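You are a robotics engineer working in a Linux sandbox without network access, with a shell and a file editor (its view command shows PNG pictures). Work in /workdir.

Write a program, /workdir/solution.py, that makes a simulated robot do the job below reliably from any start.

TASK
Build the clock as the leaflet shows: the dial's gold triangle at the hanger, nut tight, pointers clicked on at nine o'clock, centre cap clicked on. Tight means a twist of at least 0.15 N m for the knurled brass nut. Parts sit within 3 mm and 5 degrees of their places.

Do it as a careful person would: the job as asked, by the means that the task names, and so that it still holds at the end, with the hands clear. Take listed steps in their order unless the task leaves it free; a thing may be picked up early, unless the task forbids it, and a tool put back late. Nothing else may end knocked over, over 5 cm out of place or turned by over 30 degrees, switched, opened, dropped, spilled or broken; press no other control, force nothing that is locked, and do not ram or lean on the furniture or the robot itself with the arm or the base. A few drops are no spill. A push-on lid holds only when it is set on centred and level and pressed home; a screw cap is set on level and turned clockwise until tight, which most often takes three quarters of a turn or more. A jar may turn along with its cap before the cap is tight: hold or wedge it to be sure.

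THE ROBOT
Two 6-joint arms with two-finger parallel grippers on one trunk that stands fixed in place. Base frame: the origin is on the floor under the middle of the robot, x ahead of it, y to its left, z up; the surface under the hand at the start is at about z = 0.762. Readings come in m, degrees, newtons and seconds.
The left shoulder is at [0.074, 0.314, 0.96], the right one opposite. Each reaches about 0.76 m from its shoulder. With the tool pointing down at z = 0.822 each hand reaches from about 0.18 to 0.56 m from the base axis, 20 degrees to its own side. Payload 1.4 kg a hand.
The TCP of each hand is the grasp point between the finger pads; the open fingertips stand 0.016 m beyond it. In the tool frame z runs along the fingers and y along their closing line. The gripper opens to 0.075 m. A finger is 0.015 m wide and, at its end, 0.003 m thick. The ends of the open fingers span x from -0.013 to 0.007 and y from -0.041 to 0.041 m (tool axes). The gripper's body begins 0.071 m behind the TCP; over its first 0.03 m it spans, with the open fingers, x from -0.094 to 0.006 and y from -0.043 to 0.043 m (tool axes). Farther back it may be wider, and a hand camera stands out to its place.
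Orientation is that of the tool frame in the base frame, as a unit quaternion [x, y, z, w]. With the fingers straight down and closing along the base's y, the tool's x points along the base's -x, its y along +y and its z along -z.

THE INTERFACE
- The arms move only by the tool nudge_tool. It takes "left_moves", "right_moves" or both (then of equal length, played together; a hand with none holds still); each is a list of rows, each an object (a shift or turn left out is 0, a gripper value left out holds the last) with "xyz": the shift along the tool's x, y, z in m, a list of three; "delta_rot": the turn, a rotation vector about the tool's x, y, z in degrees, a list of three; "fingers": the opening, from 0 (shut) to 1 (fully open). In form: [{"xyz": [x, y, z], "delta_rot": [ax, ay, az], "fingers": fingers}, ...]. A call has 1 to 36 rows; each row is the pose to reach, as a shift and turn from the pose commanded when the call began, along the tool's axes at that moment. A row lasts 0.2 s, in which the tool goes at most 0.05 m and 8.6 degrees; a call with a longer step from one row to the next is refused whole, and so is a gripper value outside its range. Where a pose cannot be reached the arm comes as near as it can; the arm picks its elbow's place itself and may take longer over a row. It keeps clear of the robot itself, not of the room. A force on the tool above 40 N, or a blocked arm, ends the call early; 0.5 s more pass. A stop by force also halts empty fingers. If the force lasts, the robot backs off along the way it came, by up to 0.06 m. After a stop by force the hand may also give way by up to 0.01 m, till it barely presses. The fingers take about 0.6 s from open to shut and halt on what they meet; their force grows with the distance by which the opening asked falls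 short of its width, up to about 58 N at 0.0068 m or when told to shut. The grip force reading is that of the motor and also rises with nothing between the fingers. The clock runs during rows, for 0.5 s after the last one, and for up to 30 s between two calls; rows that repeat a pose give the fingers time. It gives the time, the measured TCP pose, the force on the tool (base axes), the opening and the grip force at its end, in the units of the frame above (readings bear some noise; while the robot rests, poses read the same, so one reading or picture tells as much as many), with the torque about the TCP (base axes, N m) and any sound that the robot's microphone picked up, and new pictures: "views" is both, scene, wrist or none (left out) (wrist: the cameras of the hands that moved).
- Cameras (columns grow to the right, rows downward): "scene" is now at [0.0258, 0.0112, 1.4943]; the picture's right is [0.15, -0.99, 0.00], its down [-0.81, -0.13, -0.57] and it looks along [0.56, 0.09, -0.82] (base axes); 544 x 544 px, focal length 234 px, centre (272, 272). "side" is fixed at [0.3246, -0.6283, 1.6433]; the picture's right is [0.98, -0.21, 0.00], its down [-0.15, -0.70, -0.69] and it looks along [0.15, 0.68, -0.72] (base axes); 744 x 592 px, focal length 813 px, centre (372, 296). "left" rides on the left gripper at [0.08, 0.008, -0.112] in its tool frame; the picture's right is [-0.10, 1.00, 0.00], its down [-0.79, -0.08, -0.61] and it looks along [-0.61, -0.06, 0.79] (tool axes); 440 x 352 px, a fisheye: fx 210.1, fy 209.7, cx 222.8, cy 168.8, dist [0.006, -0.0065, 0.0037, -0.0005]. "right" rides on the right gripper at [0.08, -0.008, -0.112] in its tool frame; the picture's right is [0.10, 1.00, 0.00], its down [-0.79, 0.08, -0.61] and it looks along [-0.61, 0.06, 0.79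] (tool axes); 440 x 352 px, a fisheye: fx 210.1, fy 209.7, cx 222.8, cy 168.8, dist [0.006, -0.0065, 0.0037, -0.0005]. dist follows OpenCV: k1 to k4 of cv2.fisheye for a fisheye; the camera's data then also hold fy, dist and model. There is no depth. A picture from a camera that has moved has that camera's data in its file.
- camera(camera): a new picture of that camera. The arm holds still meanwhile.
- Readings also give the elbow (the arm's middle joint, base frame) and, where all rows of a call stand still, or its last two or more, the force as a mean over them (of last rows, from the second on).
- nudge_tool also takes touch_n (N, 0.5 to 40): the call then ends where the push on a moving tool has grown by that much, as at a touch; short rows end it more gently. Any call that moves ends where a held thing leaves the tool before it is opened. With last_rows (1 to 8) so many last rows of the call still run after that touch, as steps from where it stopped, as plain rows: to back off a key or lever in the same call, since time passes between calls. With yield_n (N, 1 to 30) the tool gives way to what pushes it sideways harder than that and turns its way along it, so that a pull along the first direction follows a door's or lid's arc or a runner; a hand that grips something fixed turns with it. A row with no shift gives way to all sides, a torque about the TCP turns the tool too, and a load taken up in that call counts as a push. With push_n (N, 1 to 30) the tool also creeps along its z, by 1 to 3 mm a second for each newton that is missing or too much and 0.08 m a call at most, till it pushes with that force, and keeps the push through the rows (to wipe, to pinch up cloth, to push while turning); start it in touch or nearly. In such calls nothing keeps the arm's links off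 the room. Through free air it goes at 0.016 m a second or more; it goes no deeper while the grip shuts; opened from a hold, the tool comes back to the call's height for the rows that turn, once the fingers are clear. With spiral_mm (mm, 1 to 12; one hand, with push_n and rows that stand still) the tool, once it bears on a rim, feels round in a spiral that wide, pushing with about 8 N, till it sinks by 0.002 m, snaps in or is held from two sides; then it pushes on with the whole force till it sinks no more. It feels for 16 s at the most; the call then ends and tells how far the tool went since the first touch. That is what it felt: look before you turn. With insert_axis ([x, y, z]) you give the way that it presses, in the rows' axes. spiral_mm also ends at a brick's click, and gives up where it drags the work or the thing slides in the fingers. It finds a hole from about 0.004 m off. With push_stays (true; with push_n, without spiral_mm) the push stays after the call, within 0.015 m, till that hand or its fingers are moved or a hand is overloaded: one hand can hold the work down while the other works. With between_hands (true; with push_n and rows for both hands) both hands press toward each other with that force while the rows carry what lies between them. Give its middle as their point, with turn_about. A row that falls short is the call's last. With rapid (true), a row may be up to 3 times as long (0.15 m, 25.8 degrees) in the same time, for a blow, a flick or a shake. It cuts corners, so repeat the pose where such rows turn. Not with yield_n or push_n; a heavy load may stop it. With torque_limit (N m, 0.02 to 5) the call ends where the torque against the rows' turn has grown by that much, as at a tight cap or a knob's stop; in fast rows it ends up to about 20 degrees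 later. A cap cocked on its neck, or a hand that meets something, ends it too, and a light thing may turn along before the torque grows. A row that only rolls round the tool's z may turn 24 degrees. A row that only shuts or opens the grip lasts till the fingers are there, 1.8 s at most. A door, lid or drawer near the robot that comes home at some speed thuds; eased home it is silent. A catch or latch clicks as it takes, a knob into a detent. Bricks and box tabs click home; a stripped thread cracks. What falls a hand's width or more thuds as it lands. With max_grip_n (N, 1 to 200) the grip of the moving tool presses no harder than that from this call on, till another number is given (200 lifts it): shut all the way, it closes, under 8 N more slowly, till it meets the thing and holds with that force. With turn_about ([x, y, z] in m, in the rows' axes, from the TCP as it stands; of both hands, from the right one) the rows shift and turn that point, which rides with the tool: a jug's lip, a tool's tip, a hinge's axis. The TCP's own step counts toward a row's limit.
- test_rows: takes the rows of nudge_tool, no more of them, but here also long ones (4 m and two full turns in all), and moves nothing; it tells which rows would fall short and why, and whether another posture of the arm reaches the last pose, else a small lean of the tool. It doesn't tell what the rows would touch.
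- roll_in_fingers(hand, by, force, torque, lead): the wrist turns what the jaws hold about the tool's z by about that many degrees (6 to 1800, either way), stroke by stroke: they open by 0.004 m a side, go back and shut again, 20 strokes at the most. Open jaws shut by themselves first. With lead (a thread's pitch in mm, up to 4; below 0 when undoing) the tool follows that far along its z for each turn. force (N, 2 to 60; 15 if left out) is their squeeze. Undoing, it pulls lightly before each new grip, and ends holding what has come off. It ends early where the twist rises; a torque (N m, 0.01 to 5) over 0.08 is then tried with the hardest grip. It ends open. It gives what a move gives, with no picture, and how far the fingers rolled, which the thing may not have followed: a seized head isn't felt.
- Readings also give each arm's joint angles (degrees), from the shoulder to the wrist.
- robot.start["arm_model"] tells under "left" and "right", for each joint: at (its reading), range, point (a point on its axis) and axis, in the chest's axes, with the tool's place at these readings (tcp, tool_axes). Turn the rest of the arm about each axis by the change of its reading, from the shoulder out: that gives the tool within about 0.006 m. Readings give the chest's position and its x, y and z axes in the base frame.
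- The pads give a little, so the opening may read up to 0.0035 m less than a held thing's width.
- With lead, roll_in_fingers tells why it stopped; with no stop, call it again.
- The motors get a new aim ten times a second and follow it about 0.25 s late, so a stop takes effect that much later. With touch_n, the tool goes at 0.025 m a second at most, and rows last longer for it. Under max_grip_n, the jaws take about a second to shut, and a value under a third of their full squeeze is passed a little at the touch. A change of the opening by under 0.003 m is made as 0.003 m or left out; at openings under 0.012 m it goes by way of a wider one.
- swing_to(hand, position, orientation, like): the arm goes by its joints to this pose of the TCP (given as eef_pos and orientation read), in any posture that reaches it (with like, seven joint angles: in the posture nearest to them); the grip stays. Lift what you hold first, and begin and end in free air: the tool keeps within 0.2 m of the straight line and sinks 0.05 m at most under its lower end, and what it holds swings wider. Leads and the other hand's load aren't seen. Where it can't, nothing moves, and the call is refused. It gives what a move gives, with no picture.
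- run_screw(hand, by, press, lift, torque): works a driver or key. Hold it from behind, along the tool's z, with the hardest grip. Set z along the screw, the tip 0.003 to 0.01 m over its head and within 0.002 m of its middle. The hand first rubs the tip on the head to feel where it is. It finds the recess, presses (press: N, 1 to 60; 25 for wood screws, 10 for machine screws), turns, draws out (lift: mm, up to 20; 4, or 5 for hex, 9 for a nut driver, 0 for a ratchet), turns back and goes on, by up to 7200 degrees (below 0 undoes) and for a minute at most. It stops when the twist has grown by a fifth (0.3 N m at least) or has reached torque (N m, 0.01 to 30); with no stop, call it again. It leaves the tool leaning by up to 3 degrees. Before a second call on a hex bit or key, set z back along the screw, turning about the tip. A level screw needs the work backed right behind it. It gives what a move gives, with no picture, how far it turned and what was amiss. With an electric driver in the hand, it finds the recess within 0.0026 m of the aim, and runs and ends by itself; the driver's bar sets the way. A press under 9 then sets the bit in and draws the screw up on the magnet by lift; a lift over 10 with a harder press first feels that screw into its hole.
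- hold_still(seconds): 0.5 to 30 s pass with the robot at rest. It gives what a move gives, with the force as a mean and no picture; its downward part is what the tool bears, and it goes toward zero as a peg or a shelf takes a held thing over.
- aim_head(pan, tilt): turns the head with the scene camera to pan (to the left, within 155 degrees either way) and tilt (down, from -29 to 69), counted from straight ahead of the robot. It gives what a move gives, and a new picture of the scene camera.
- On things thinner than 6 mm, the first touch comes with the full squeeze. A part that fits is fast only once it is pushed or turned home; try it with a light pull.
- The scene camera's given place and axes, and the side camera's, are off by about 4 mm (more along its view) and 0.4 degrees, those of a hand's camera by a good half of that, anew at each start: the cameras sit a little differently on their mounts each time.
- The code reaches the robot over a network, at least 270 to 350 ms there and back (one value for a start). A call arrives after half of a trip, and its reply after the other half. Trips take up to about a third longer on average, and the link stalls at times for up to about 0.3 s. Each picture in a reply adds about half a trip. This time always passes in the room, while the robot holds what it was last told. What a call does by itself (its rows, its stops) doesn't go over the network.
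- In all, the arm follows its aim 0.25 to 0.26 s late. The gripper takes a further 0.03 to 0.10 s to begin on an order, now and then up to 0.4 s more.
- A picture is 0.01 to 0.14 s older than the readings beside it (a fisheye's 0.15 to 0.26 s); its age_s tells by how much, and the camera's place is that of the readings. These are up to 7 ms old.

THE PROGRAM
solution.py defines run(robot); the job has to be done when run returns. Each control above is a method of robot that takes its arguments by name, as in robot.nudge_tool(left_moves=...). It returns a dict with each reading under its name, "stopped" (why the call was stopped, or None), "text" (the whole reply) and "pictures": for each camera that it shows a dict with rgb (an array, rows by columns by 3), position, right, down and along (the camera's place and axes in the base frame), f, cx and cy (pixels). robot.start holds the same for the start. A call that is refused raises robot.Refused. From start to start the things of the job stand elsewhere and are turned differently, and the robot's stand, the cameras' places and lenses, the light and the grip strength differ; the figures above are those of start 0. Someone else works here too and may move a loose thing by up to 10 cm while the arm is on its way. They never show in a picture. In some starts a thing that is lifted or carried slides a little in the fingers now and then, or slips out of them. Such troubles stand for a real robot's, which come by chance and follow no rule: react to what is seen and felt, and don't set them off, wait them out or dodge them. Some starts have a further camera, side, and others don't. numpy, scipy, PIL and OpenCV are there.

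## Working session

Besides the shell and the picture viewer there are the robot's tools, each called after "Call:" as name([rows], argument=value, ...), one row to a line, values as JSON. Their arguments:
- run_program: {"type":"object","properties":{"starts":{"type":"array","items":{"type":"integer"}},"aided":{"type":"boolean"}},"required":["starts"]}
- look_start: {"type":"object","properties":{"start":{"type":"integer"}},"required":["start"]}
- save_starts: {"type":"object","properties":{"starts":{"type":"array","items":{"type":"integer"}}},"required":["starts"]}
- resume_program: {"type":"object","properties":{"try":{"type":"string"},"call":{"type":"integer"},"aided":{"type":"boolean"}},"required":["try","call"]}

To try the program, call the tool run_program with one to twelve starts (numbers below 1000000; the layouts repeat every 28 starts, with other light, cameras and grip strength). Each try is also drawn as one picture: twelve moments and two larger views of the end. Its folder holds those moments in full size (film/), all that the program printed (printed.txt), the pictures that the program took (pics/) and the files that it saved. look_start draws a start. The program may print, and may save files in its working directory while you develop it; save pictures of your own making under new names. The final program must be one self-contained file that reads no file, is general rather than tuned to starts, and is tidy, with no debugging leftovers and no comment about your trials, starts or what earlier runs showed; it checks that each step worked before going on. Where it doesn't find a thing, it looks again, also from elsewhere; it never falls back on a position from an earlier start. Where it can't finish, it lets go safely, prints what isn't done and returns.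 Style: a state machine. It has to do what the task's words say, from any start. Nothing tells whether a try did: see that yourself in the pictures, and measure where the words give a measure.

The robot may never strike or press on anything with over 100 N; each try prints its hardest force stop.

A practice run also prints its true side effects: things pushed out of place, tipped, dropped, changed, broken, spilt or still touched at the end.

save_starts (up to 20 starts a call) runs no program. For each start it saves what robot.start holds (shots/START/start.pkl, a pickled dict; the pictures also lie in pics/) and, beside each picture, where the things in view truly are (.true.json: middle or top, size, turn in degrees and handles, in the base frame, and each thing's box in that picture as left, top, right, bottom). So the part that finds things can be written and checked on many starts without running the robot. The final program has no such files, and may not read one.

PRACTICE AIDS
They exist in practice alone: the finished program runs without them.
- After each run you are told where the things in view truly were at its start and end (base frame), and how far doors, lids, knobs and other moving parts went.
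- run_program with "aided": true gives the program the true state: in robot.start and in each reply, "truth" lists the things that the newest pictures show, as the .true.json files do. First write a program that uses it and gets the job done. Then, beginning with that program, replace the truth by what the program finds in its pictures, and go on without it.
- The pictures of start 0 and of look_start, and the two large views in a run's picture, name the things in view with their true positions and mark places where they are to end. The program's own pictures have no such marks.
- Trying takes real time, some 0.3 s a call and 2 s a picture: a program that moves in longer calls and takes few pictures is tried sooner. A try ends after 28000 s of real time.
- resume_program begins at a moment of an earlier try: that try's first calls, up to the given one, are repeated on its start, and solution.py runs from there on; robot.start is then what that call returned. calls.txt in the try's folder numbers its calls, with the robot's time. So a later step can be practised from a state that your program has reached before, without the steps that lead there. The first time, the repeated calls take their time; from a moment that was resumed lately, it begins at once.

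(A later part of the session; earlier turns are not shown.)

Call:
run_program(starts=[124,125,126,127,128,129,130,131,132,133,134,135], aided=false)

```text
start 124: the program ran to its end; ended at 1884 s after 1189 calls; force stops 0; side effects: none; picture: runs/043_start124/film.png
truly, at the start (base frame, m): black rubber spacer middle [0.584, 0.25, 0.759], turned -90.0 degrees; poured clock dial middle [0.543, 0.38, 0.797], turned -20.0 degrees; brass washer middle [0.489, 0.249, 0.758], turned -90.0 degrees; knurled brass nut middle [0.552, -0.1, 0.761], turned -71.0 degrees; short hour pointer middle [0.592, -0.217, 0.76], turned -71.0 degrees; long minute pointer middle [0.502, -0.228, 0.76], turned -71.0 degrees; brass centre cap middle [0.462, -0.131, 0.762], turned -71.0 degrees; gold bottle lid middle [0.293, -0.601, 0.778], turned to 0.0 degrees (shut 0.0, open 150.0); gold bottle cap middle [0.293, -0.611, 0.778], turned 2.0 degrees; berry bottle lid middle [0.193, -0.605, 0.778], turned to 0.0 degrees (shut 0.0, open 150.0); berry bottle cap middle [0.194, -0.615, 0.778], turned 6.0 degrees; copper jar cap middle [0.14, -0.614, 0.787], turned 2.0 degrees; gold paint bottle middle [0.295, -0.655, 0.778], turned 2.0 degrees; berry paint bottle middle [0.199, -0.658, 0.778], turned 6.0 degrees; violet bottle lid middle [0.089, -0.605, 0.778], turned to 0.0 degrees (shut 0.0, open 150.0); copper paint jar middle [0.142, -0.658, 0.787], turned 2.0 degrees
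truly, at the end (base frame, m): black rubber spacer middle [0.529, 0.06, 0.82], turned -109.0 degrees; poured clock dial middle [0.53, 0.059, 0.825], turned -89.0 degrees; brass washer middle [0.53, 0.06, 0.829], turned -117.0 degrees; knurled brass nut middle [0.53, 0.06, 0.833], turned -69.0 degrees; short hour pointer middle [0.53, 0.078, 0.843], turned -90.0 degrees; long minute pointer middle [0.557, 0.06, 0.851], turned -89.0 degrees; brass centre cap middle [0.53, 0.06, 0.861], turned -56.0 degrees; gold bottle lid middle [0.293, -0.601, 0.778], turned to 0.0 degrees (shut 0.0, open 150.0); gold bottle cap middle [0.293, -0.611, 0.778], turned 2.0 degrees; berry bottle lid middle [0.193, -0.605, 0.778], turned to 0.0 degrees (shut 0.0, open 150.0); berry bottle cap middle [0.194, -0.615, 0.778], turned 6.0 degrees; copper jar cap middle [0.14, -0.614, 0.787], turned 2.0 degrees; gold paint bottle middle [0.295, -0.655, 0.778], turned 2.0 degrees; berry paint bottle middle [0.199, -0.658, 0.778], turned 6.0 degrees; violet bottle lid middle [0.089, -0.605, 0.778], turned to 0.0 degrees (shut 0.0, open 150.0); violet bottle cap middle [0.09, -0.615, 0.778], turned 4.0 degrees
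truly, parts that move: gold bottle lid turns from 0 (shut) to 150 (open) degrees: 0 at the start, 0 to 0 on the way, 0 at the end; berry bottle lid turns from 0 (shut) to 150 (open) degrees: 0 at the start, 0 to 0 on the way, 0 at the end; violet bottle lid turns from 0 (shut) to 150 (open) degrees: 0 at the start, 0 to 0 on the way, 0 at the end; teal bottle lid turns from 0 (shut) to 150 (open) degrees: 0 at the start, 0 to 0 on the way, 0 at the end; medium pump slides from 0 (shut) to 18 (open) mm: -0 at the start, -0 to -0 on the way, -0 at the end
spacer: stopped in row 15 (left hand): the arm was blocked; the commanded pose is now the measured one
spacer: done
dial: done
washer: stopped in row 14 (left hand): the arm was blocked (hand on something outside); the commanded pose is now the measured one
washer: done
nut: done
hour pointer: done
minute pointer: done
cap: done
The clock is built.

start 125: the program ran to its end; ended at 1820 s after 1074 calls; force stops 0; side effects: none; picture: runs/043_start125/film.png
truly, at the start (base frame, m): black rubber spacer middle [0.565, 0.218, 0.759], turned -96.0 degrees; poured clock dial middle [0.538, 0.351, 0.797], turned -26.0 degrees; brass washer middle [0.471, 0.228, 0.758], turned -96.0 degrees; knurled brass nut middle [0.604, -0.154, 0.761], turned -95.0 degrees; short hour pointer middle [0.593, -0.277, 0.76], turned -95.0 degrees; long minute pointer middle [0.506, -0.251, 0.76], turned -95.0 degrees; brass centre cap middle [0.509, -0.146, 0.762], turned -95.0 degrees; gold bottle lid middle [0.293, -0.601, 0.778], turned to 0.0 degrees (shut 0.0, open 150.0); gold bottle cap middle [0.293, -0.611, 0.778], turned 2.0 degrees; berry bottle lid middle [0.193, -0.605, 0.778], turned to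 0.0 degrees (shut 0.0, open 150.0); berry bottle cap middle [0.194, -0.615, 0.778], turned 6.0 degrees; copper jar cap middle [0.14, -0.614, 0.787], turned 2.0 degrees; gold paint bottle middle [0.295, -0.655, 0.778], turned 2.0 degrees; berry paint bottle middle [0.199, -0.658, 0.778], turned 6.0 degrees; violet bottle lid middle [0.089, -0.605, 0.778], turned to 0.0 degrees (shut 0.0, open 150.0); copper paint jar middle [0.142, -0.658, 0.787], turned 2.0 degrees
truly, at the end (base frame, m): black rubber spacer middle [0.531, 0.06, 0.82], turned -114.0 degrees; poured clock dial middle [0.531, 0.06, 0.825], turned -90.0 degrees; brass washer middle [0.53, 0.06, 0.829], turned -118.0 degrees; knurled brass nut middle [0.53, 0.06, 0.833], turned -82.0 degrees; short hour pointer middle [0.531, 0.078, 0.843], turned -90.0 degrees; long minute pointer middle [0.502, -0.248, 0.758], turned 144.0 degrees; brass centre cap middle [0.509, -0.145, 0.762], turned -95.0 degrees; gold bottle lid middle [0.293, -0.601, 0.778], turned to 0.0 degrees (shut 0.0, open 150.0); berry bottle lid middle [0.193, -0.605, 0.778], turned to 0.0 degrees (shut 0.0, open 150.0); gold bottle cap middle [0.293, -0.611, 0.778], turned 2.0 degrees; berry bottle cap middle [0.194, -0.615, 0.778], turned 6.0 degrees; copper jar cap middle [0.14, -0.614, 0.787], turned 2.0 degrees; gold paint bottle middle [0.295, -0.655, 0.778], turned 2.0 degrees; berry paint bottle middle [0.199, -0.658, 0.778], turned 6.0 degrees; violet bottle lid middle [0.089, -0.605, 0.778], turned to 0.0 degrees (shut 0.0, open 150.0); violet bottle cap middle [0.09, -0.615, 0.778], turned 4.0 degrees
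truly, parts that move: gold bottle lid turns from 0 (shut) to 150 (open) degrees: 0 at the start, 0 to 0 on the way, 0 at the end; berry bottle lid turns from 0 (shut) to 150 (open) degrees: 0 at the start, 0 to 0 on the way, 0 at the end; violet bottle lid turns from 0 (shut) to 150 (open) degrees: 0 at the start, 0 to 0 on the way, 0 at the end; teal bottle lid turns from 0 (shut) to 150 (open) degrees: 0 at the start, 0 to 0 on the way, 0 at the end; medium pump slides from 0 (shut) to 18 (open) mm: -0 at the start, -0 to -0 on the way, -0 at the end
spacer: done
dial: done
washer: done
nut: done
hour pointer: done
minute pointer: stopped in row 8 (right hand): the held thing left the tool; the commanded pose is now the measured one
minute pointer: it lies upside down
minute pointer: it lies upside down
minute pointer: it lies upside down
minute pointer: it lies upside down
minute pointer: it lies upside down
minute pointer: it lies upside down
minute pointer: it lies upside down
minute pointer: it lies upside down
Not done: the minute pointer is not fitted; the cap is not fitted.

start 126: the program ran to its end; ended at 1788 s after 1209 calls; force stops 0; side effects: none; picture: runs/043_start126/film.png
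truly, at the start (base frame, m): black rubber spacer middle [0.554, 0.262, 0.759], turned -106.0 degrees; poured clock dial middle [0.551, 0.398, 0.797], turned -36.0 degrees; brass washer middle [0.463, 0.288, 0.758], turned -106.0 degrees; knurled brass nut middle [0.587, -0.158, 0.761], turned -87.0 degrees; short hour pointer middle [0.593, -0.281, 0.76], turned -87.0 degrees; long minute pointer middle [0.504, -0.268, 0.76], turned -87.0 degrees; brass centre cap middle [0.492, -0.163, 0.762], turned -87.0 degrees; gold bottle lid middle [0.293, -0.601, 0.778], turned to 0.0 degrees (shut 0.0, open 150.0); gold bottle cap middle [0.293, -0.611, 0.778], turned 2.0 degrees; berry bottle lid middle [0.193, -0.605, 0.778], turned to 0.0 degrees (shut 0.0, open 150.0); berry bottle cap middle [0.194, -0.615, 0.778], turned 6.0 degrees; copper jar cap middle [0.14, -0.614, 0.787], turned 2.0 degrees; gold paint bottle middle [0.295, -0.655, 0.778], turned 2.0 degrees; berry paint bottle middle [0.199, -0.658, 0.778], turned 6.0 degrees; violet bottle lid middle [0.089, -0.605, 0.778], turned to 0.0 degrees (shut 0.0, open 150.0); copper paint jar middle [0.142, -0.658, 0.787], turned 2.0 degrees
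truly, at the end (base frame, m): black rubber spacer middle [0.53, 0.06, 0.82], turned -133.0 degrees; poured clock dial middle [0.53, 0.06, 0.825], turned -90.0 degrees; brass washer middle [0.53, 0.06, 0.829], turned -135.0 degrees; knurled brass nut middle [0.53, 0.06, 0.833], turned -70.0 degrees; short hour pointer middle [0.53, 0.078, 0.843], turned -90.0 degrees; long minute pointer middle [0.557, 0.06, 0.851], turned -89.0 degrees; brass centre cap middle [0.53, 0.06, 0.861], turned -68.0 degrees; gold bottle lid middle [0.293, -0.601, 0.778], turned to 0.0 degrees (shut 0.0, open 150.0); gold bottle cap middle [0.293, -0.611, 0.778], turned 2.0 degrees; berry bottle lid middle [0.193, -0.605, 0.778], turned to 0.0 degrees (shut 0.0, open 150.0); berry bottle cap middle [0.194, -0.615, 0.778], turned 6.0 degrees; copper jar cap middle [0.14, -0.614, 0.787], turned 2.0 degrees; gold paint bottle middle [0.295, -0.655, 0.778], turned 2.0 degrees; berry paint bottle middle [0.199, -0.658, 0.778], turned 6.0 degrees; violet bottle lid middle [0.089, -0.605, 0.778], turned to 0.0 degrees (shut 0.0, open 150.0); copper paint jar middle [0.142, -0.658, 0.787], turned 2.0 degrees
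truly, parts that move: gold bottle lid turns from 0 (shut) to 150 (open) degrees: 0 at the start, 0 to 0 on the way, 0 at the end; berry bottle lid turns from 0 (shut) to 150 (open) degrees: 0 at the start, 0 to 0 on the way, 0 at the end; violet bottle lid turns from 0 (shut) to 150 (open) degrees: 0 at the start, 0 to 0 on the way, 0 at the end; medium pump slides from 0 (shut) to 18 (open) mm: -0 at the start, -0 to -0 on the way, -0 at the end
spacer: done
dial: done
washer: done
nut: done
hour pointer: done
minute pointer: done
cap: done
The clock is built.

start 127: the program ran to its end; ended at 1562 s after 1045 calls; force stops 0; side effects: none; picture: runs/043_start127/film.png
truly, at the start (base frame, m): black rubber spacer middle [0.562, 0.26, 0.759], turned -100.0 degrees; poured clock dial middle [0.544, 0.395, 0.797], turned -30.0 degrees; brass washer middle [0.468, 0.276, 0.758], turned -100.0 degrees; knurled brass nut middle [0.588, -0.127, 0.761], turned -99.0 degrees; short hour pointer middle [0.569, -0.249, 0.76], turned -99.0 degrees; long minute pointer middle [0.484, -0.218, 0.76], turned -99.0 degrees; brass centre cap middle [0.494, -0.113, 0.762], turned -99.0 degrees; gold bottle lid middle [0.293, -0.601, 0.778], turned to 0.0 degrees (shut 0.0, open 150.0); gold bottle cap middle [0.293, -0.611, 0.778], turned 2.0 degrees; berry bottle lid middle [0.193, -0.605, 0.778], turned to 0.0 degrees (shut 0.0, open 150.0); berry bottle cap middle [0.194, -0.615, 0.778], turned 6.0 degrees; copper jar cap middle [0.14, -0.614, 0.787], turned 2.0 degrees; gold paint bottle middle [0.295, -0.655, 0.778], turned 2.0 degrees; berry paint bottle middle [0.199, -0.658, 0.778], turned 6.0 degrees; violet bottle lid middle [0.089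, -0.605, 0.778], turned to 0.0 degrees (shut 0.0, open 150.0); copper paint jar middle [0.142, -0.658, 0.787], turned 2.0 degrees
truly, at the end (base frame, m): black rubber spacer middle [0.53, 0.061, 0.82], turned -124.0 degrees; poured clock dial middle [0.53, 0.06, 0.825], turned -92.0 degrees; brass washer middle [0.53, 0.06, 0.829], turned -128.0 degrees; knurled brass nut middle [0.53, 0.06, 0.833], turned -88.0 degrees; short hour pointer middle [0.53, 0.078, 0.843], turned -91.0 degrees; long minute pointer middle [0.558, 0.061, 0.851], turned -89.0 degrees; brass centre cap middle [0.53, 0.06, 0.861], turned -82.0 degrees; gold bottle lid middle [0.293, -0.601, 0.778], turned to 0.0 degrees (shut 0.0, open 150.0); gold bottle cap middle [0.293, -0.611, 0.778], turned 2.0 degrees; berry bottle lid middle [0.193, -0.605, 0.778], turned to 0.0 degrees (shut 0.0, open 150.0); berry bottle cap middle [0.194, -0.615, 0.778], turned 6.0 degrees; copper jar cap middle [0.14, -0.614, 0.787], turned 2.0 degrees; gold paint bottle middle [0.295, -0.655, 0.778], turned 2.0 degrees; berry paint bottle middle [0.199, -0.658, 0.778], turned 6.0 degrees; violet bottle lid middle [0.089, -0.605, 0.778], turned to 0.0 degrees (shut 0.0, open 150.0); violet bottle cap middle [0.09, -0.615, 0.778], turned 4.0 degrees
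truly, parts that move: gold bottle lid turns from 0 (shut) to 150 (open) degrees: 0 at the start, 0 to 0 on the way, 0 at the end; berry bottle lid turns from 0 (shut) to 150 (open) degrees: 0 at the start, 0 to 0 on the way, 0 at the end; violet bottle lid turns from 0 (shut) to 150 (open) degrees: 0 at the start, 0 to 0 on the way, 0 at the end; medium pump slides from 0 (shut) to 18 (open) mm: -0 at the start, -0 to -0 on the way, -0 at the end
spacer: done
dial: done
washer: done
nut: done
hour pointer: done
minute pointer: done
cap: done
The clock is built.

start 128: the program ran to its end; ended at 1544 s after 994 calls; force stops 0; side effects: none; picture: runs/043_start128/film.png
truly, at the start (base frame, m): black rubber spacer middle [0.571, 0.297, 0.759], turned -92.0 degrees; poured clock dial middle [0.535, 0.428, 0.797], turned -22.0 degrees; brass washer middle [0.476, 0.299, 0.758], turned -92.0 degrees; knurled brass nut middle [0.6, -0.1, 0.761], turned -100.0 degrees; short hour pointer middle [0.579, -0.221, 0.76], turned -100.0 degrees; long minute pointer middle [0.495, -0.188, 0.76], turned -100.0 degrees; brass centre cap middle [0.507, -0.083, 0.762], turned -100.0 degrees; clean stir stick middle [0.577, -0.443, 0.839], turned -69.0 degrees; clean stir stick middle [0.604, -0.411, 0.839], turned 171.0 degrees; hands board middle [0.538, -0.165, 0.751], turned -100.0 degrees; stick pot middle [0.6, -0.435, 0.804], turned 0.0 degrees; clean stir stick middle [0.619, -0.451, 0.839], turned 48.0 degrees; gold bottle lid middle [0.293, -0.551, 0.778], turned to 0.0 degrees (shut 0.0, open 150.0); gold bottle cap middle [0.293, -0.561, 0.778], turned 2.0 degrees; gold paint bottle middle [0.295, -0.605, 0.778], turned 2.0 degrees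; pouring medium bottle middle [0.75, -0.435, 0.852], turned 0.0 degrees
truly, at the end (base frame, m): black rubber spacer middle [0.531, 0.11, 0.82], turned -127.0 degrees; poured clock dial middle [0.531, 0.11, 0.825], turned -90.0 degrees; brass washer middle [0.53, 0.11, 0.829], turned -115.0 degrees; knurled brass nut middle [0.53, 0.11, 0.833], turned -92.0 degrees; short hour pointer middle [0.53, 0.128, 0.843], turned -90.0 degrees; long minute pointer middle [0.558, 0.108, 0.851], turned -92.0 degrees; brass centre cap middle [0.53, 0.11, 0.861], turned -82.0 degrees; berry bottle lid middle [0.193, -0.555, 0.778], turned to 0.0 degrees (shut 0.0, open 150.0); berry bottle cap middle [0.194, -0.565, 0.778], turned 6.0 degrees; gold bottle lid middle [0.293, -0.551, 0.778], turned to 0.0 degrees (shut 0.0, open 150.0); gold bottle cap middle [0.293, -0.561, 0.778], turned 2.0 degrees; copper jar cap middle [0.14, -0.564, 0.787], turned 2.0 degrees; berry paint bottle middle [0.199, -0.608, 0.778], turned 6.0 degrees; gold paint bottle middle [0.295, -0.605, 0.778], turned 2.0 degrees; copper paint jar middle [0.142, -0.608, 0.787], turned 2.0 degrees; violet bottle lid middle [0.089, -0.555, 0.778], turned to 0.0 degrees (shut 0.0, open 150.0)
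truly, parts that move: gold bottle lid turns from 0 (shut) to 150 (open) degrees: 0 at the start, 0 to 0 on the way, 0 at the end; violet bottle lid turns from 0 (shut) to 150 (open) degrees: 0 at the start, 0 to 0 on the way, 0 at the end; berry bottle lid turns from 0 (shut) to 150 (open) degrees: 0 at the start, 0 to 0 on the way, 0 at the end; teal bottle lid turns from 0 (shut) to 150 (open) degrees: 0 at the start, 0 to 0 on the way, 0 at the end; medium pump slides from 0 (shut) to 18 (open) mm: -0 at the start, -0 to -0 on the way, -0 at the end
spacer: done
dial: done
washer: done
nut: done
hour pointer: done
minute pointer: done
cap: done
The clock is built.

start 129: the program ran to its end; ended at 1481 s after 973 calls; force stops 0; side effects: none; picture: runs/043_start129/film.png
truly, at the start (base frame, m): black rubber spacer middle [0.586, 0.242, 0.759], turned -91.0 degrees; poured clock dial middle [0.549, 0.373, 0.797], turned -21.0 degrees; brass washer middle [0.491, 0.244, 0.758], turned -91.0 degrees; knurled brass nut middle [0.582, -0.117, 0.761], turned -95.0 degrees; short hour pointer middle [0.571, -0.24, 0.76], turned -95.0 degrees; long minute pointer middle [0.485, -0.214, 0.76], turned -95.0 degrees; brass centre cap middle [0.487, -0.109, 0.762], turned -95.0 degrees; gold bottle lid middle [0.293, -0.601, 0.778], turned to 0.0 degrees (shut 0.0, open 150.0); gold bottle cap middle [0.293, -0.611, 0.778], turned 2.0 degrees; berry bottle lid middle [0.193, -0.605, 0.778], turned to 0.0 degrees (shut 0.0, open 150.0); berry bottle cap middle [0.194, -0.615, 0.778], turned 6.0 degrees; copper jar cap middle [0.14, -0.614, 0.787], turned 2.0 degrees; gold paint bottle middle [0.295, -0.655, 0.778], turned 2.0 degrees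; berry paint bottle middle [0.199, -0.658, 0.778], turned 6.0 degrees; violet bottle lid middle [0.089, -0.605, 0.778], turned to 0.0 degrees (shut 0.0, open 150.0); copper paint jar middle [0.142, -0.658, 0.787], turned 2.0 degrees
truly, at the end (base frame, m): black rubber spacer middle [0.53, 0.061, 0.82], turned -114.0 degrees; poured clock dial middle [0.531, 0.06, 0.825], turned -91.0 degrees; brass washer middle [0.53, 0.06, 0.829], turned -117.0 degrees; knurled brass nut middle [0.53, 0.06, 0.833], turned -86.0 degrees; short hour pointer middle [0.531, 0.078, 0.843], turned -91.0 degrees; long minute pointer middle [0.558, 0.061, 0.851], turned -88.0 degrees; brass centre cap middle [0.53, 0.06, 0.861], turned -80.0 degrees; gold bottle lid middle [0.293, -0.601, 0.778], turned to 0.0 degrees (shut 0.0, open 150.0); gold bottle cap middle [0.293, -0.611, 0.778], turned 2.0 degrees; berry bottle lid middle [0.193, -0.605, 0.778], turned to 0.0 degrees (shut 0.0, open 150.0); berry bottle cap middle [0.194, -0.615, 0.778], turned 6.0 degrees; copper jar cap middle [0.14, -0.614, 0.787], turned 2.0 degrees; gold paint bottle middle [0.295, -0.655, 0.778], turned 2.0 degrees; berry paint bottle middle [0.199, -0.658, 0.778], turned 6.0 degrees; violet bottle lid middle [0.089, -0.605, 0.778], turned to 0.0 degrees (shut 0.0, open 150.0); violet bottle cap middle [0.09, -0.615, 0.778], turned 4.0 degrees
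truly, parts that move: gold bottle lid turns from 0 (shut) to 150 (open) degrees: 0 at the start, 0 to 0 on the way, 0 at the end; berry bottle lid turns from 0 (shut) to 150 (open) degrees: 0 at the start, 0 to 0 on the way, 0 at the end; violet bottle lid turns from 0 (shut) to 150 (open) degrees: 0 at the start, 0 to 0 on the way, 0 at the end; teal bottle lid turns from 0 (shut) to 150 (open) degrees: 0 at the start, 0 to 0 on the way, 0 at the end; medium pump slides from 0 (shut) to 18 (open) mm: -0 at the start, -0 to -0 on the way, -0 at the end
spacer: done
dial: done
washer: done
nut: done
hour pointer: done
minute pointer: done
cap: done
The clock is built.

start 130: the program ran to its end; ended at 1760 s after 1181 calls; force stops 0; side effects: none; picture: runs/043_start130/film.png
truly, at the start (base frame, m): black rubber spacer middle [0.58, 0.231, 0.759], turned -95.0 degrees; poured clock dial middle [0.551, 0.364, 0.797], turned -25.0 degrees; brass washer middle [0.486, 0.238, 0.758], turned -95.0 degrees; knurled brass nut middle [0.598, -0.141, 0.761], turned -90.0 degrees; short hour pointer middle [0.598, -0.264, 0.76], turned -90.0 degrees; long minute pointer middle [0.509, -0.245, 0.76], turned -90.0 degrees; brass centre cap middle [0.503, -0.14, 0.762], turned -90.0 degrees; gold bottle lid middle [0.293, -0.601, 0.778], turned to 0.0 degrees (shut 0.0, open 150.0); gold bottle cap middle [0.293, -0.611, 0.778], turned 2.0 degrees; berry bottle lid middle [0.193, -0.605, 0.778], turned to 0.0 degrees (shut 0.0, open 150.0); berry bottle cap middle [0.194, -0.615, 0.778], turned 6.0 degrees; copper jar cap middle [0.14, -0.614, 0.787], turned 2.0 degrees; gold paint bottle middle [0.295, -0.655, 0.778], turned 2.0 degrees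; berry paint bottle middle [0.199, -0.658, 0.778], turned 6.0 degrees; violet bottle lid middle [0.089, -0.605, 0.778], turned to 0.0 degrees (shut 0.0, open 150.0); copper paint jar middle [0.142, -0.658, 0.787], turned 2.0 degrees
truly, at the end (base frame, m): black rubber spacer middle [0.53, 0.061, 0.82], turned -116.0 degrees; poured clock dial middle [0.53, 0.06, 0.825], turned -90.0 degrees; brass washer middle [0.53, 0.06, 0.829], turned -120.0 degrees; knurled brass nut middle [0.53, 0.06, 0.833], turned -76.0 degrees; short hour pointer middle [0.53, 0.078, 0.843], turned -90.0 degrees; long minute pointer middle [0.558, 0.061, 0.851], turned -88.0 degrees; brass centre cap middle [0.53, 0.06, 0.861], turned -70.0 degrees; berry bottle lid middle [0.193, -0.605, 0.778], turned to 0.0 degrees (shut 0.0, open 150.0); gold bottle lid middle [0.293, -0.601, 0.778], turned to 0.0 degrees (shut 0.0, open 150.0); berry bottle cap middle [0.194, -0.615, 0.778], turned 6.0 degrees; gold bottle cap middle [0.293, -0.611, 0.778], turned 2.0 degrees; copper jar cap middle [0.14, -0.614, 0.787], turned 2.0 degrees; violet bottle lid middle [0.089, -0.605, 0.778], turned to 0.0 degrees (shut 0.0, open 150.0); berry paint bottle middle [0.199, -0.658, 0.778], turned 6.0 degrees; gold paint bottle middle [0.295, -0.655, 0.778], turned 2.0 degrees; violet bottle cap middle [0.09, -0.615, 0.778], turned 4.0 degrees
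truly, parts that move: gold bottle lid turns from 0 (shut) to 150 (open) degrees: 0 at the start, 0 to 0 on the way, 0 at the end; berry bottle lid turns from 0 (shut) to 150 (open) degrees: 0 at the start, 0 to 0 on the way, 0 at the end; violet bottle lid turns from 0 (shut) to 150 (open) degrees: 0 at the start, 0 to 0 on the way, 0 at the end; medium pump slides from 0 (shut) to 18 (open) mm: -0 at the start, -0 to -0 on the way, -0 at the end
spacer: done
dial: done
washer: done
nut: done
hour pointer: done
minute pointer: done
cap: done
The clock is built.

start 131: the program ran to its end; ended at 2774 s after 1917 calls; force stops 0; side effects: none; picture: runs/043_start131/film.png
truly, at the start (base frame, m): black rubber spacer middle [0.575, 0.298, 0.759], turned -89.0 degrees; poured clock dial middle [0.534, 0.428, 0.797], turned -19.0 degrees; brass washer middle [0.48, 0.297, 0.758], turned -89.0 degrees; knurled brass nut middle [0.569, -0.079, 0.761], turned -78.0 degrees; short hour pointer middle [0.595, -0.199, 0.76], turned -78.0 degrees; long minute pointer middle [0.505, -0.2, 0.76], turned -78.0 degrees; brass centre cap middle [0.476, -0.099, 0.762], turned -78.0 degrees; gold bottle lid middle [0.293, -0.551, 0.778], turned to 0.0 degrees (shut 0.0, open 150.0); gold bottle cap middle [0.293, -0.561, 0.778], turned 2.0 degrees; berry bottle lid middle [0.193, -0.555, 0.778], turned to 0.0 degrees (shut 0.0, open 150.0); berry bottle cap middle [0.194, -0.565, 0.778], turned 6.0 degrees; gold paint bottle middle [0.295, -0.605, 0.778], turned 2.0 degrees; copper jar cap middle [0.14, -0.564, 0.787], turned 2.0 degrees; berry paint bottle middle [0.199, -0.608, 0.778], turned 6.0 degrees; copper paint jar middle [0.142, -0.608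, 0.787], turned 2.0 degrees; violet bottle lid middle [0.089, -0.555, 0.778], turned to 0.0 degrees (shut 0.0, open 150.0)
truly, at the end (base frame, m): black rubber spacer middle [0.53, 0.11, 0.82], turned -103.0 degrees; poured clock dial middle [0.531, 0.11, 0.825], turned -89.0 degrees; brass washer middle [0.53, 0.11, 0.829], turned -111.0 degrees; knurled brass nut middle [0.53, 0.11, 0.833], turned -87.0 degrees; short hour pointer middle [0.53, 0.128, 0.843], turned -90.0 degrees; long minute pointer middle [0.558, 0.11, 0.851], turned -89.0 degrees; brass centre cap middle [0.53, 0.11, 0.861], turned -51.0 degrees; gold bottle lid middle [0.293, -0.551, 0.778], turned to 0.0 degrees (shut 0.0, open 150.0); gold bottle cap middle [0.293, -0.561, 0.778], turned 2.0 degrees; berry bottle lid middle [0.193, -0.555, 0.778], turned to 0.0 degrees (shut 0.0, open 150.0); berry bottle cap middle [0.194, -0.565, 0.778], turned 6.0 degrees; copper jar cap middle [0.14, -0.564, 0.787], turned 2.0 degrees; gold paint bottle middle [0.295, -0.605, 0.778], turned 2.0 degrees; berry paint bottle middle [0.199, -0.608, 0.778], turned 6.0 degrees; copper paint jar middle [0.142, -0.608, 0.787], turned 2.0 degrees; violet bottle lid middle [0.089, -0.555, 0.778], turned to 0.0 degrees (shut 0.0, open 150.0)
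truly, parts that move: gold bottle lid turns from 0 (shut) to 150 (open) degrees: 0 at the start, 0 to 0 on the way, 0 at the end; berry bottle lid turns from 0 (shut) to 150 (open) degrees: 0 at the start, 0 to 0 on the way, 0 at the end; violet bottle lid turns from 0 (shut) to 150 (open) degrees: 0 at the start, 0 to 0 on the way, 0 at the end; teal bottle lid turns from 0 (shut) to 150 (open) degrees: 0 at the start, 0 to 0 on the way, 0 at the end; medium pump slides from 0 (shut) to 18 (open) mm: -0 at the start, -0 to -0 on the way, -0 at the end
spacer: done
dial: done
washer: done
nut: stopped in row 8 (right hand): the held thing left the tool; the commanded pose is now the measured one
nut: it does not show on the pointer board
nut: it cannot be found
nut: it cannot be found
nut: it cannot be found
nut: it cannot be found
nut: it cannot be found
nut: done
hour pointer: it does not go down the shaft
hour pointer: done
minute pointer: done
cap: done
The clock is built.

start 132: the program ran to its end; ended at 1654 s after 1130 calls; force stops 0; side effects: none; picture: runs/043_start132/film.png
truly, at the start (base frame, m): black rubber spacer middle [0.586, 0.202, 0.759], turned -95.0 degrees; poured clock dial middle [0.558, 0.335, 0.797], turned -25.0 degrees; brass washer middle [0.491, 0.211, 0.758], turned -95.0 degrees; knurled brass nut middle [0.578, -0.173, 0.761], turned -92.0 degrees; short hour pointer middle [0.574, -0.295, 0.76], turned -92.0 degrees; long minute pointer middle [0.486, -0.274, 0.76], turned -92.0 degrees; brass centre cap middle [0.483, -0.169, 0.762], turned -92.0 degrees; gold bottle lid middle [0.293, -0.651, 0.778], turned to 0.0 degrees (shut 0.0, open 150.0); gold bottle cap middle [0.293, -0.661, 0.778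], turned 2.0 degrees; berry bottle lid middle [0.193, -0.655, 0.778], turned to 0.0 degrees (shut 0.0, open 150.0); berry bottle cap middle [0.194, -0.665, 0.778], turned 6.0 degrees; copper jar cap middle [0.14, -0.664, 0.787], turned 2.0 degrees; gold paint bottle middle [0.295, -0.705, 0.778], turned 2.0 degrees; violet bottle lid middle [0.089, -0.655, 0.778], turned to 0.0 degrees (shut 0.0, open 150.0); berry paint bottle middle [0.199, -0.708, 0.778], turned 6.0 degrees; violet bottle cap middle [0.09, -0.665, 0.778], turned 4.0 degrees
truly, at the end (base frame, m): black rubber spacer middle [0.53, 0.01, 0.82], turned -122.0 degrees; poured clock dial middle [0.531, 0.01, 0.825], turned -89.0 degrees; brass washer middle [0.53, 0.01, 0.829], turned -123.0 degrees; knurled brass nut middle [0.53, 0.01, 0.833], turned -83.0 degrees; short hour pointer middle [0.53, 0.028, 0.843], turned -90.0 degrees; long minute pointer middle [0.558, 0.012, 0.851], turned -86.0 degrees; brass centre cap middle [0.53, 0.01, 0.861], turned -76.0 degrees; gold bottle lid middle [0.293, -0.651, 0.778], turned to 0.0 degrees (shut 0.0, open 150.0); gold bottle cap middle [0.293, -0.661, 0.778], turned 2.0 degrees; berry bottle lid middle [0.193, -0.655, 0.778], turned to 0.0 degrees (shut 0.0, open 150.0); berry bottle cap middle [0.194, -0.665, 0.778], turned 6.0 degrees; copper jar cap middle [0.14, -0.664, 0.787], turned 2.0 degrees; gold paint bottle middle [0.295, -0.705, 0.778], turned 2.0 degrees; violet bottle lid middle [0.089, -0.655, 0.778], turned to 0.0 degrees (shut 0.0, open 150.0); berry paint bottle middle [0.199, -0.708, 0.778], turned 6.0 degrees; violet bottle cap middle [0.09, -0.665, 0.778], turned 4.0 degrees
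truly, parts that move: gold bottle lid turns from 0 (shut) to 150 (open) degrees: 0 at the start, 0 to 0 on the way, 0 at the end; berry bottle lid turns from 0 (shut) to 150 (open) degrees: 0 at the start, 0 to 0 on the way, 0 at the end; violet bottle lid turns from 0 (shut) to 150 (open) degrees: 0 at the start, 0 to 0 on the way, 0 at the end; teal bottle lid turns from 0 (shut) to 150 (open) degrees: 0 at the start, 0 to 0 on the way, 0 at the end; medium pump slides from 0 (shut) to 18 (open) mm: -0 at the start, -0 to -0 on the way, -0 at the end
spacer: done
dial: done
washer: done
nut: done
hour pointer: done
minute pointer: done
cap: done
The clock is built.

start 133: the program ran to its end; ended at 1496 s after 954 calls; force stops 0; side effects: none; picture: runs/043_start133/film.png
truly, at the start (base frame, m): black rubber spacer middle [0.551, 0.262, 0.759], turned -104.0 degrees; poured clock dial middle [0.544, 0.398, 0.797], turned -34.0 degrees; brass washer middle [0.459, 0.286, 0.758], turned -104.0 degrees; knurled brass nut middle [0.58, -0.154, 0.761], turned -98.0 degrees; short hour pointer middle [0.563, -0.276, 0.76], turned -98.0 degrees; long minute pointer middle [0.478, -0.245, 0.76], turned -98.0 degrees; brass centre cap middle [0.486, -0.141, 0.762], turned -98.0 degrees; gold bottle lid middle [0.293, -0.601, 0.778], turned to 0.0 degrees (shut 0.0, open 150.0); gold bottle cap middle [0.293, -0.611, 0.778], turned 2.0 degrees; berry bottle lid middle [0.193, -0.605, 0.778], turned to 0.0 degrees (shut 0.0, open 150.0); berry bottle cap middle [0.194, -0.615, 0.778], turned 6.0 degrees; copper jar cap middle [0.14, -0.614, 0.787], turned 2.0 degrees; gold paint bottle middle [0.295, -0.655, 0.778], turned 2.0 degrees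; berry paint bottle middle [0.199, -0.658, 0.778], turned 6.0 degrees; violet bottle lid middle [0.089, -0.605, 0.778], turned to 0.0 degrees (shut 0.0, open 150.0); copper paint jar middle [0.142, -0.658, 0.787], turned 2.0 degrees
truly, at the end (base frame, m): black rubber spacer middle [0.53, 0.061, 0.82], turned -132.0 degrees; poured clock dial middle [0.531, 0.061, 0.825], turned -91.0 degrees; brass washer middle [0.53, 0.06, 0.829], turned -121.0 degrees; knurled brass nut middle [0.53, 0.06, 0.833], turned -87.0 degrees; short hour pointer middle [0.531, 0.078, 0.843], turned -91.0 degrees; long minute pointer middle [0.558, 0.06, 0.851], turned -90.0 degrees; brass centre cap middle [0.53, 0.06, 0.861], turned -78.0 degrees; berry bottle lid middle [0.193, -0.605, 0.778], turned to 0.0 degrees (shut 0.0, open 150.0); gold bottle lid middle [0.293, -0.601, 0.778], turned to 0.0 degrees (shut 0.0, open 150.0); berry bottle cap middle [0.194, -0.615, 0.778], turned 6.0 degrees; copper jar cap middle [0.14, -0.614, 0.787], turned 2.0 degrees; gold bottle cap middle [0.293, -0.611, 0.778], turned 2.0 degrees; violet bottle lid middle [0.089, -0.605, 0.778], turned to 0.0 degrees (shut 0.0, open 150.0); berry paint bottle middle [0.199, -0.658, 0.778], turned 6.0 degrees; violet bottle cap middle [0.09, -0.615, 0.778], turned 4.0 degrees; gold paint bottle middle [0.295, -0.655, 0.778], turned 2.0 degrees
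truly, parts that move: gold bottle lid turns from 0 (shut) to 150 (open) degrees: 0 at the start, 0 to 0 on the way, 0 at the end; berry bottle lid turns from 0 (shut) to 150 (open) degrees: 0 at the start, 0 to 0 on the way, 0 at the end; violet bottle lid turns from 0 (shut) to 150 (open) degrees: 0 at the start, 0 to 0 on the way, 0 at the end; teal bottle lid turns from 0 (shut) to 150 (open) degrees: 0 at the start, 0 to 0 on the way, 0 at the end; medium pump slides from 0 (shut) to 18 (open) mm: -0 at the start, -0 to -0 on the way, -0 at the end
spacer: done
dial: done
washer: done
nut: done
hour pointer: done
minute pointer: done
cap: done
The clock is built.

start 134: the program ran to its end; ended at 1468 s after 932 calls; force stops 0; side effects: none; picture: runs/043_start134/film.png
truly, at the start (base frame, m): black rubber spacer middle [0.586, 0.243, 0.759], turned -88.0 degrees; poured clock dial middle [0.542, 0.371, 0.797], turned -18.0 degrees; brass washer middle [0.491, 0.239, 0.758], turned -88.0 degrees; knurled brass nut middle [0.556, -0.102, 0.761], turned -77.0 degrees; short hour pointer middle [0.583, -0.222, 0.76], turned -77.0 degrees; long minute pointer middle [0.493, -0.224, 0.76], turned -77.0 degrees; brass centre cap middle [0.463, -0.123, 0.762], turned -77.0 degrees; gold bottle lid middle [0.293, -0.601, 0.778], turned to 0.0 degrees (shut 0.0, open 150.0); gold bottle cap middle [0.293, -0.611, 0.778], turned 2.0 degrees; berry bottle lid middle [0.193, -0.605, 0.778], turned to 0.0 degrees (shut 0.0, open 150.0); berry bottle cap middle [0.194, -0.615, 0.778], turned 6.0 degrees; copper jar cap middle [0.14, -0.614, 0.787], turned 2.0 degrees; gold paint bottle middle [0.295, -0.655, 0.778], turned 2.0 degrees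; berry paint bottle middle [0.199, -0.658, 0.778], turned 6.0 degrees; violet bottle lid middle [0.089, -0.605, 0.778], turned to 0.0 degrees (shut 0.0, open 150.0); violet bottle cap middle [0.09, -0.615, 0.778], turned 4.0 degrees
truly, at the end (base frame, m): black rubber spacer middle [0.53, 0.06, 0.82], turned -110.0 degrees; poured clock dial middle [0.531, 0.059, 0.825], turned -90.0 degrees; brass washer middle [0.531, 0.06, 0.829], turned -110.0 degrees; knurled brass nut middle [0.53, 0.06, 0.833], turned -77.0 degrees; short hour pointer middle [0.53, 0.078, 0.843], turned -90.0 degrees; long minute pointer middle [0.558, 0.06, 0.851], turned -89.0 degrees; brass centre cap middle [0.53, 0.06, 0.861], turned -57.0 degrees; gold bottle lid middle [0.293, -0.601, 0.778], turned to 0.0 degrees (shut 0.0, open 150.0); gold bottle cap middle [0.293, -0.611, 0.778], turned 2.0 degrees; berry bottle lid middle [0.193, -0.605, 0.778], turned to 0.0 degrees (shut 0.0, open 150.0); berry bottle cap middle [0.194, -0.615, 0.778], turned 6.0 degrees; copper jar cap middle [0.14, -0.614, 0.787], turned 2.0 degrees; gold paint bottle middle [0.295, -0.655, 0.778], turned 2.0 degrees; berry paint bottle middle [0.199, -0.658, 0.778], turned 6.0 degrees; violet bottle lid middle [0.089, -0.605, 0.778], turned to 0.0 degrees (shut 0.0, open 150.0); violet bottle cap middle [0.09, -0.615, 0.778], turned 4.0 degrees
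truly, parts that move: gold bottle lid turns from 0 (shut) to 150 (open) degrees: 0 at the start, 0 to 0 on the way, 0 at the end; berry bottle lid turns from 0 (shut) to 150 (open) degrees: 0 at the start, 0 to 0 on the way, 0 at the end; violet bottle lid turns from 0 (shut) to 150 (open) degrees: 0 at the start, 0 to 0 on the way, 0 at the end; medium pump slides from 0 (shut) to 18 (open) mm: -0 at the start, -0 to -0 on the way, -0 at the end
spacer: done
dial: done
washer: done
nut: done
hour pointer: done
minute pointer: done
cap: done
The clock is built.

start 135: the program ran to its end; ended at 1339 s after 846 calls; force stops 0; side effects: none; picture: runs/043_start135/film.png
truly, at the start (base frame, m): black rubber spacer middle [0.584, 0.269, 0.759], turned -85.0 degrees; poured clock dial middle [0.533, 0.395, 0.797], turned -15.0 degrees; brass washer middle [0.49, 0.26, 0.758], turned -85.0 degrees; knurled brass nut middle [0.561, -0.14, 0.761], turned -78.0 degrees; short hour pointer middle [0.586, -0.261, 0.76], turned -78.0 degrees; long minute pointer middle [0.496, -0.261, 0.76], turned -78.0 degrees; brass centre cap middle [0.468, -0.159, 0.762], turned -78.0 degrees; gold bottle lid middle [0.293, -0.601, 0.778], turned to 0.0 degrees (shut 0.0, open 150.0); gold bottle cap middle [0.293, -0.611, 0.778], turned 2.0 degrees; berry bottle lid middle [0.193, -0.605, 0.778], turned to 0.0 degrees (shut 0.0, open 150.0); berry bottle cap middle [0.194, -0.615, 0.778], turned 6.0 degrees; copper jar cap middle [0.14, -0.614, 0.787], turned 2.0 degrees; gold paint bottle middle [0.295, -0.655, 0.778], turned 2.0 degrees; berry paint bottle middle [0.199, -0.658, 0.778], turned 6.0 degrees; violet bottle lid middle [0.089, -0.605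, 0.778], turned to 0.0 degrees (shut 0.0, open 150.0); copper paint jar middle [0.142, -0.658, 0.787], turned 2.0 degrees
truly, at the end (base frame, m): black rubber spacer middle [0.53, 0.06, 0.82], turned -111.0 degrees; poured clock dial middle [0.531, 0.06, 0.825], turned -91.0 degrees; brass washer middle [0.53, 0.06, 0.829], turned -112.0 degrees; knurled brass nut middle [0.53, 0.06, 0.833], turned -69.0 degrees; short hour pointer middle [0.531, 0.078, 0.843], turned -90.0 degrees; long minute pointer middle [0.558, 0.061, 0.851], turned -89.0 degrees; brass centre cap middle [0.53, 0.06, 0.861], turned -60.0 degrees; gold bottle lid middle [0.293, -0.601, 0.778], turned to 0.0 degrees (shut 0.0, open 150.0); berry bottle lid middle [0.193, -0.605, 0.778], turned to 0.0 degrees (shut 0.0, open 150.0); gold bottle cap middle [0.293, -0.611, 0.778], turned 2.0 degrees; berry bottle cap middle [0.194, -0.615, 0.778], turned 6.0 degrees; copper jar cap middle [0.14, -0.614, 0.787], turned 2.0 degrees; gold paint bottle middle [0.295, -0.655, 0.778], turned 2.0 degrees; berry paint bottle middle [0.199, -0.658, 0.778], turned 6.0 degrees; violet bottle lid middle [0.089, -0.605, 0.778], turned to 0.0 degrees (shut 0.0, open 150.0); violet bottle cap middle [0.09, -0.615, 0.778], turned 4.0 degrees
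truly, parts that move: gold bottle lid turns from 0 (shut) to 150 (open) degrees: 0 at the start, 0 to 0 on the way, 0 at the end; berry bottle lid turns from 0 (shut) to 150 (open) degrees: 0 at the start, 0 to 0 on the way, 0 at the end; violet bottle lid turns from 0 (shut) to 150 (open) degrees: 0 at the start, 0 to 0 on the way, 0 at the end; medium pump slides from 0 (shut) to 18 (open) mm: -0 at the start, -0 to -0 on the way, -0 at the end
spacer: done
dial: done
washer: done
nut: done
hour pointer: done
minute pointer: done
cap: done
The clock is built.
```

```bash
cd /workdir; cmp solution.py clock043.py && echo same; ls runs/043_start124 runs/043_start124/film; grep -n -i -E "stop|block" runs/043_start124/calls.txt | head; head -3 runs/043_start124/calls.txt; ls runs/043_start124/pics | wc -l; ls runs/043_start124/pics | sed -n 1,30p; cat off.py
```

```text
same
runs/043_start124:
calls.txt
film
film.png
pics
printed.txt
solution.py

runs/043_start124/film:
00_0s.png
01_47s.png
02_109s.png
03_170s.png
04_272s.png
05_424s.png
06_653s.png
07_803s.png
08_992s.png
09_1222s.png
10_1589s.png
11_1884s.png
1 1.4 s aim_head
2 3.9 s swing_to
3 8.3 s nudge_tool
820
000_left.json
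000_left.png
000_right.json
000_right.png
000_scene.json
000_scene.png
000_side.json
000_side.png
001_scene.json
001_scene.png
005_left.json
005_left.png
012_right.json
012_right.png
018_left.json
018_left.png
020_left.json
020_left.png
023_left.json
023_left.png
025_left.json
025_left.png
027_left.json
027_left.png
030_left.json
030_left.png
032_left.json
032_left.png
035_left.json
035_left.png
"""offline access to run pictures"""
import sys,json,glob,re,pickle,cv2,numpy as np
sys.path.insert(0,'/workdir')
np.set_printoptions(precision=1,suppress=True,linewidth=200)
_c={}
def raw(run,c):
    D=glob.glob(f'/workdir/runs/{run}')[0]
    if D not in _c:
        cs=[int(l.split()[0]) for l in open(D+'/calls.txt') if l.split()[-1] in('camera','aim_head')]
        ps=sorted((p for p in glob.glob(D+'/pics/*.png') if '/000_' not in p),key=lambda p:int(p.split('/')[-1].split('_')[0]))
        _c[D]=dict(zip(cs[::-1],ps[::-1]))
    p=_c[D][c]; d=json.load(open(p.replace('.png','.json'))); d['rgb']=cv2.imread(p)[:,:,::-1].copy(); d['side']=p.split('_')[-1][:-4]; return d
def states(run):
    return sorted((int(re.search(r'/j(\d+)_',p)[1]),p.split('/')[-1][6:-4]) for p in glob.glob(f'/workdir/runs/{run}/j*.pkl'))
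def sights(run):
    out=[];st=''
    for l in open(f'/workdir/runs/{run}/log.txt'):
        if l.startswith('=='): st=l.split()[1]
        m=re.match(r'\s+(sight|measure) (\d+) (\w+) +(\w+)',l)
        if m: out.append((st,m[1],int(m[2]),m[3],m[4]))
    return out
def draw(shot,fit,name,C,s=2):
    im=cv2.resize(shot.rgb,None,fx=s,fy=s,interpolation=cv2.INTER_CUBIC).clip(0,255).astype(np.uint8)
    for u,g in zip(shot.project(C.apply(fit.pose,fit.points)),fit.found): cv2.circle(im,tuple(np.round((u+.5)*s-.5).astype(int)),1,(0,255,0) if g else (255,0,0),-1)
    cv2.imwrite(name,im[:,:,::-1])
```

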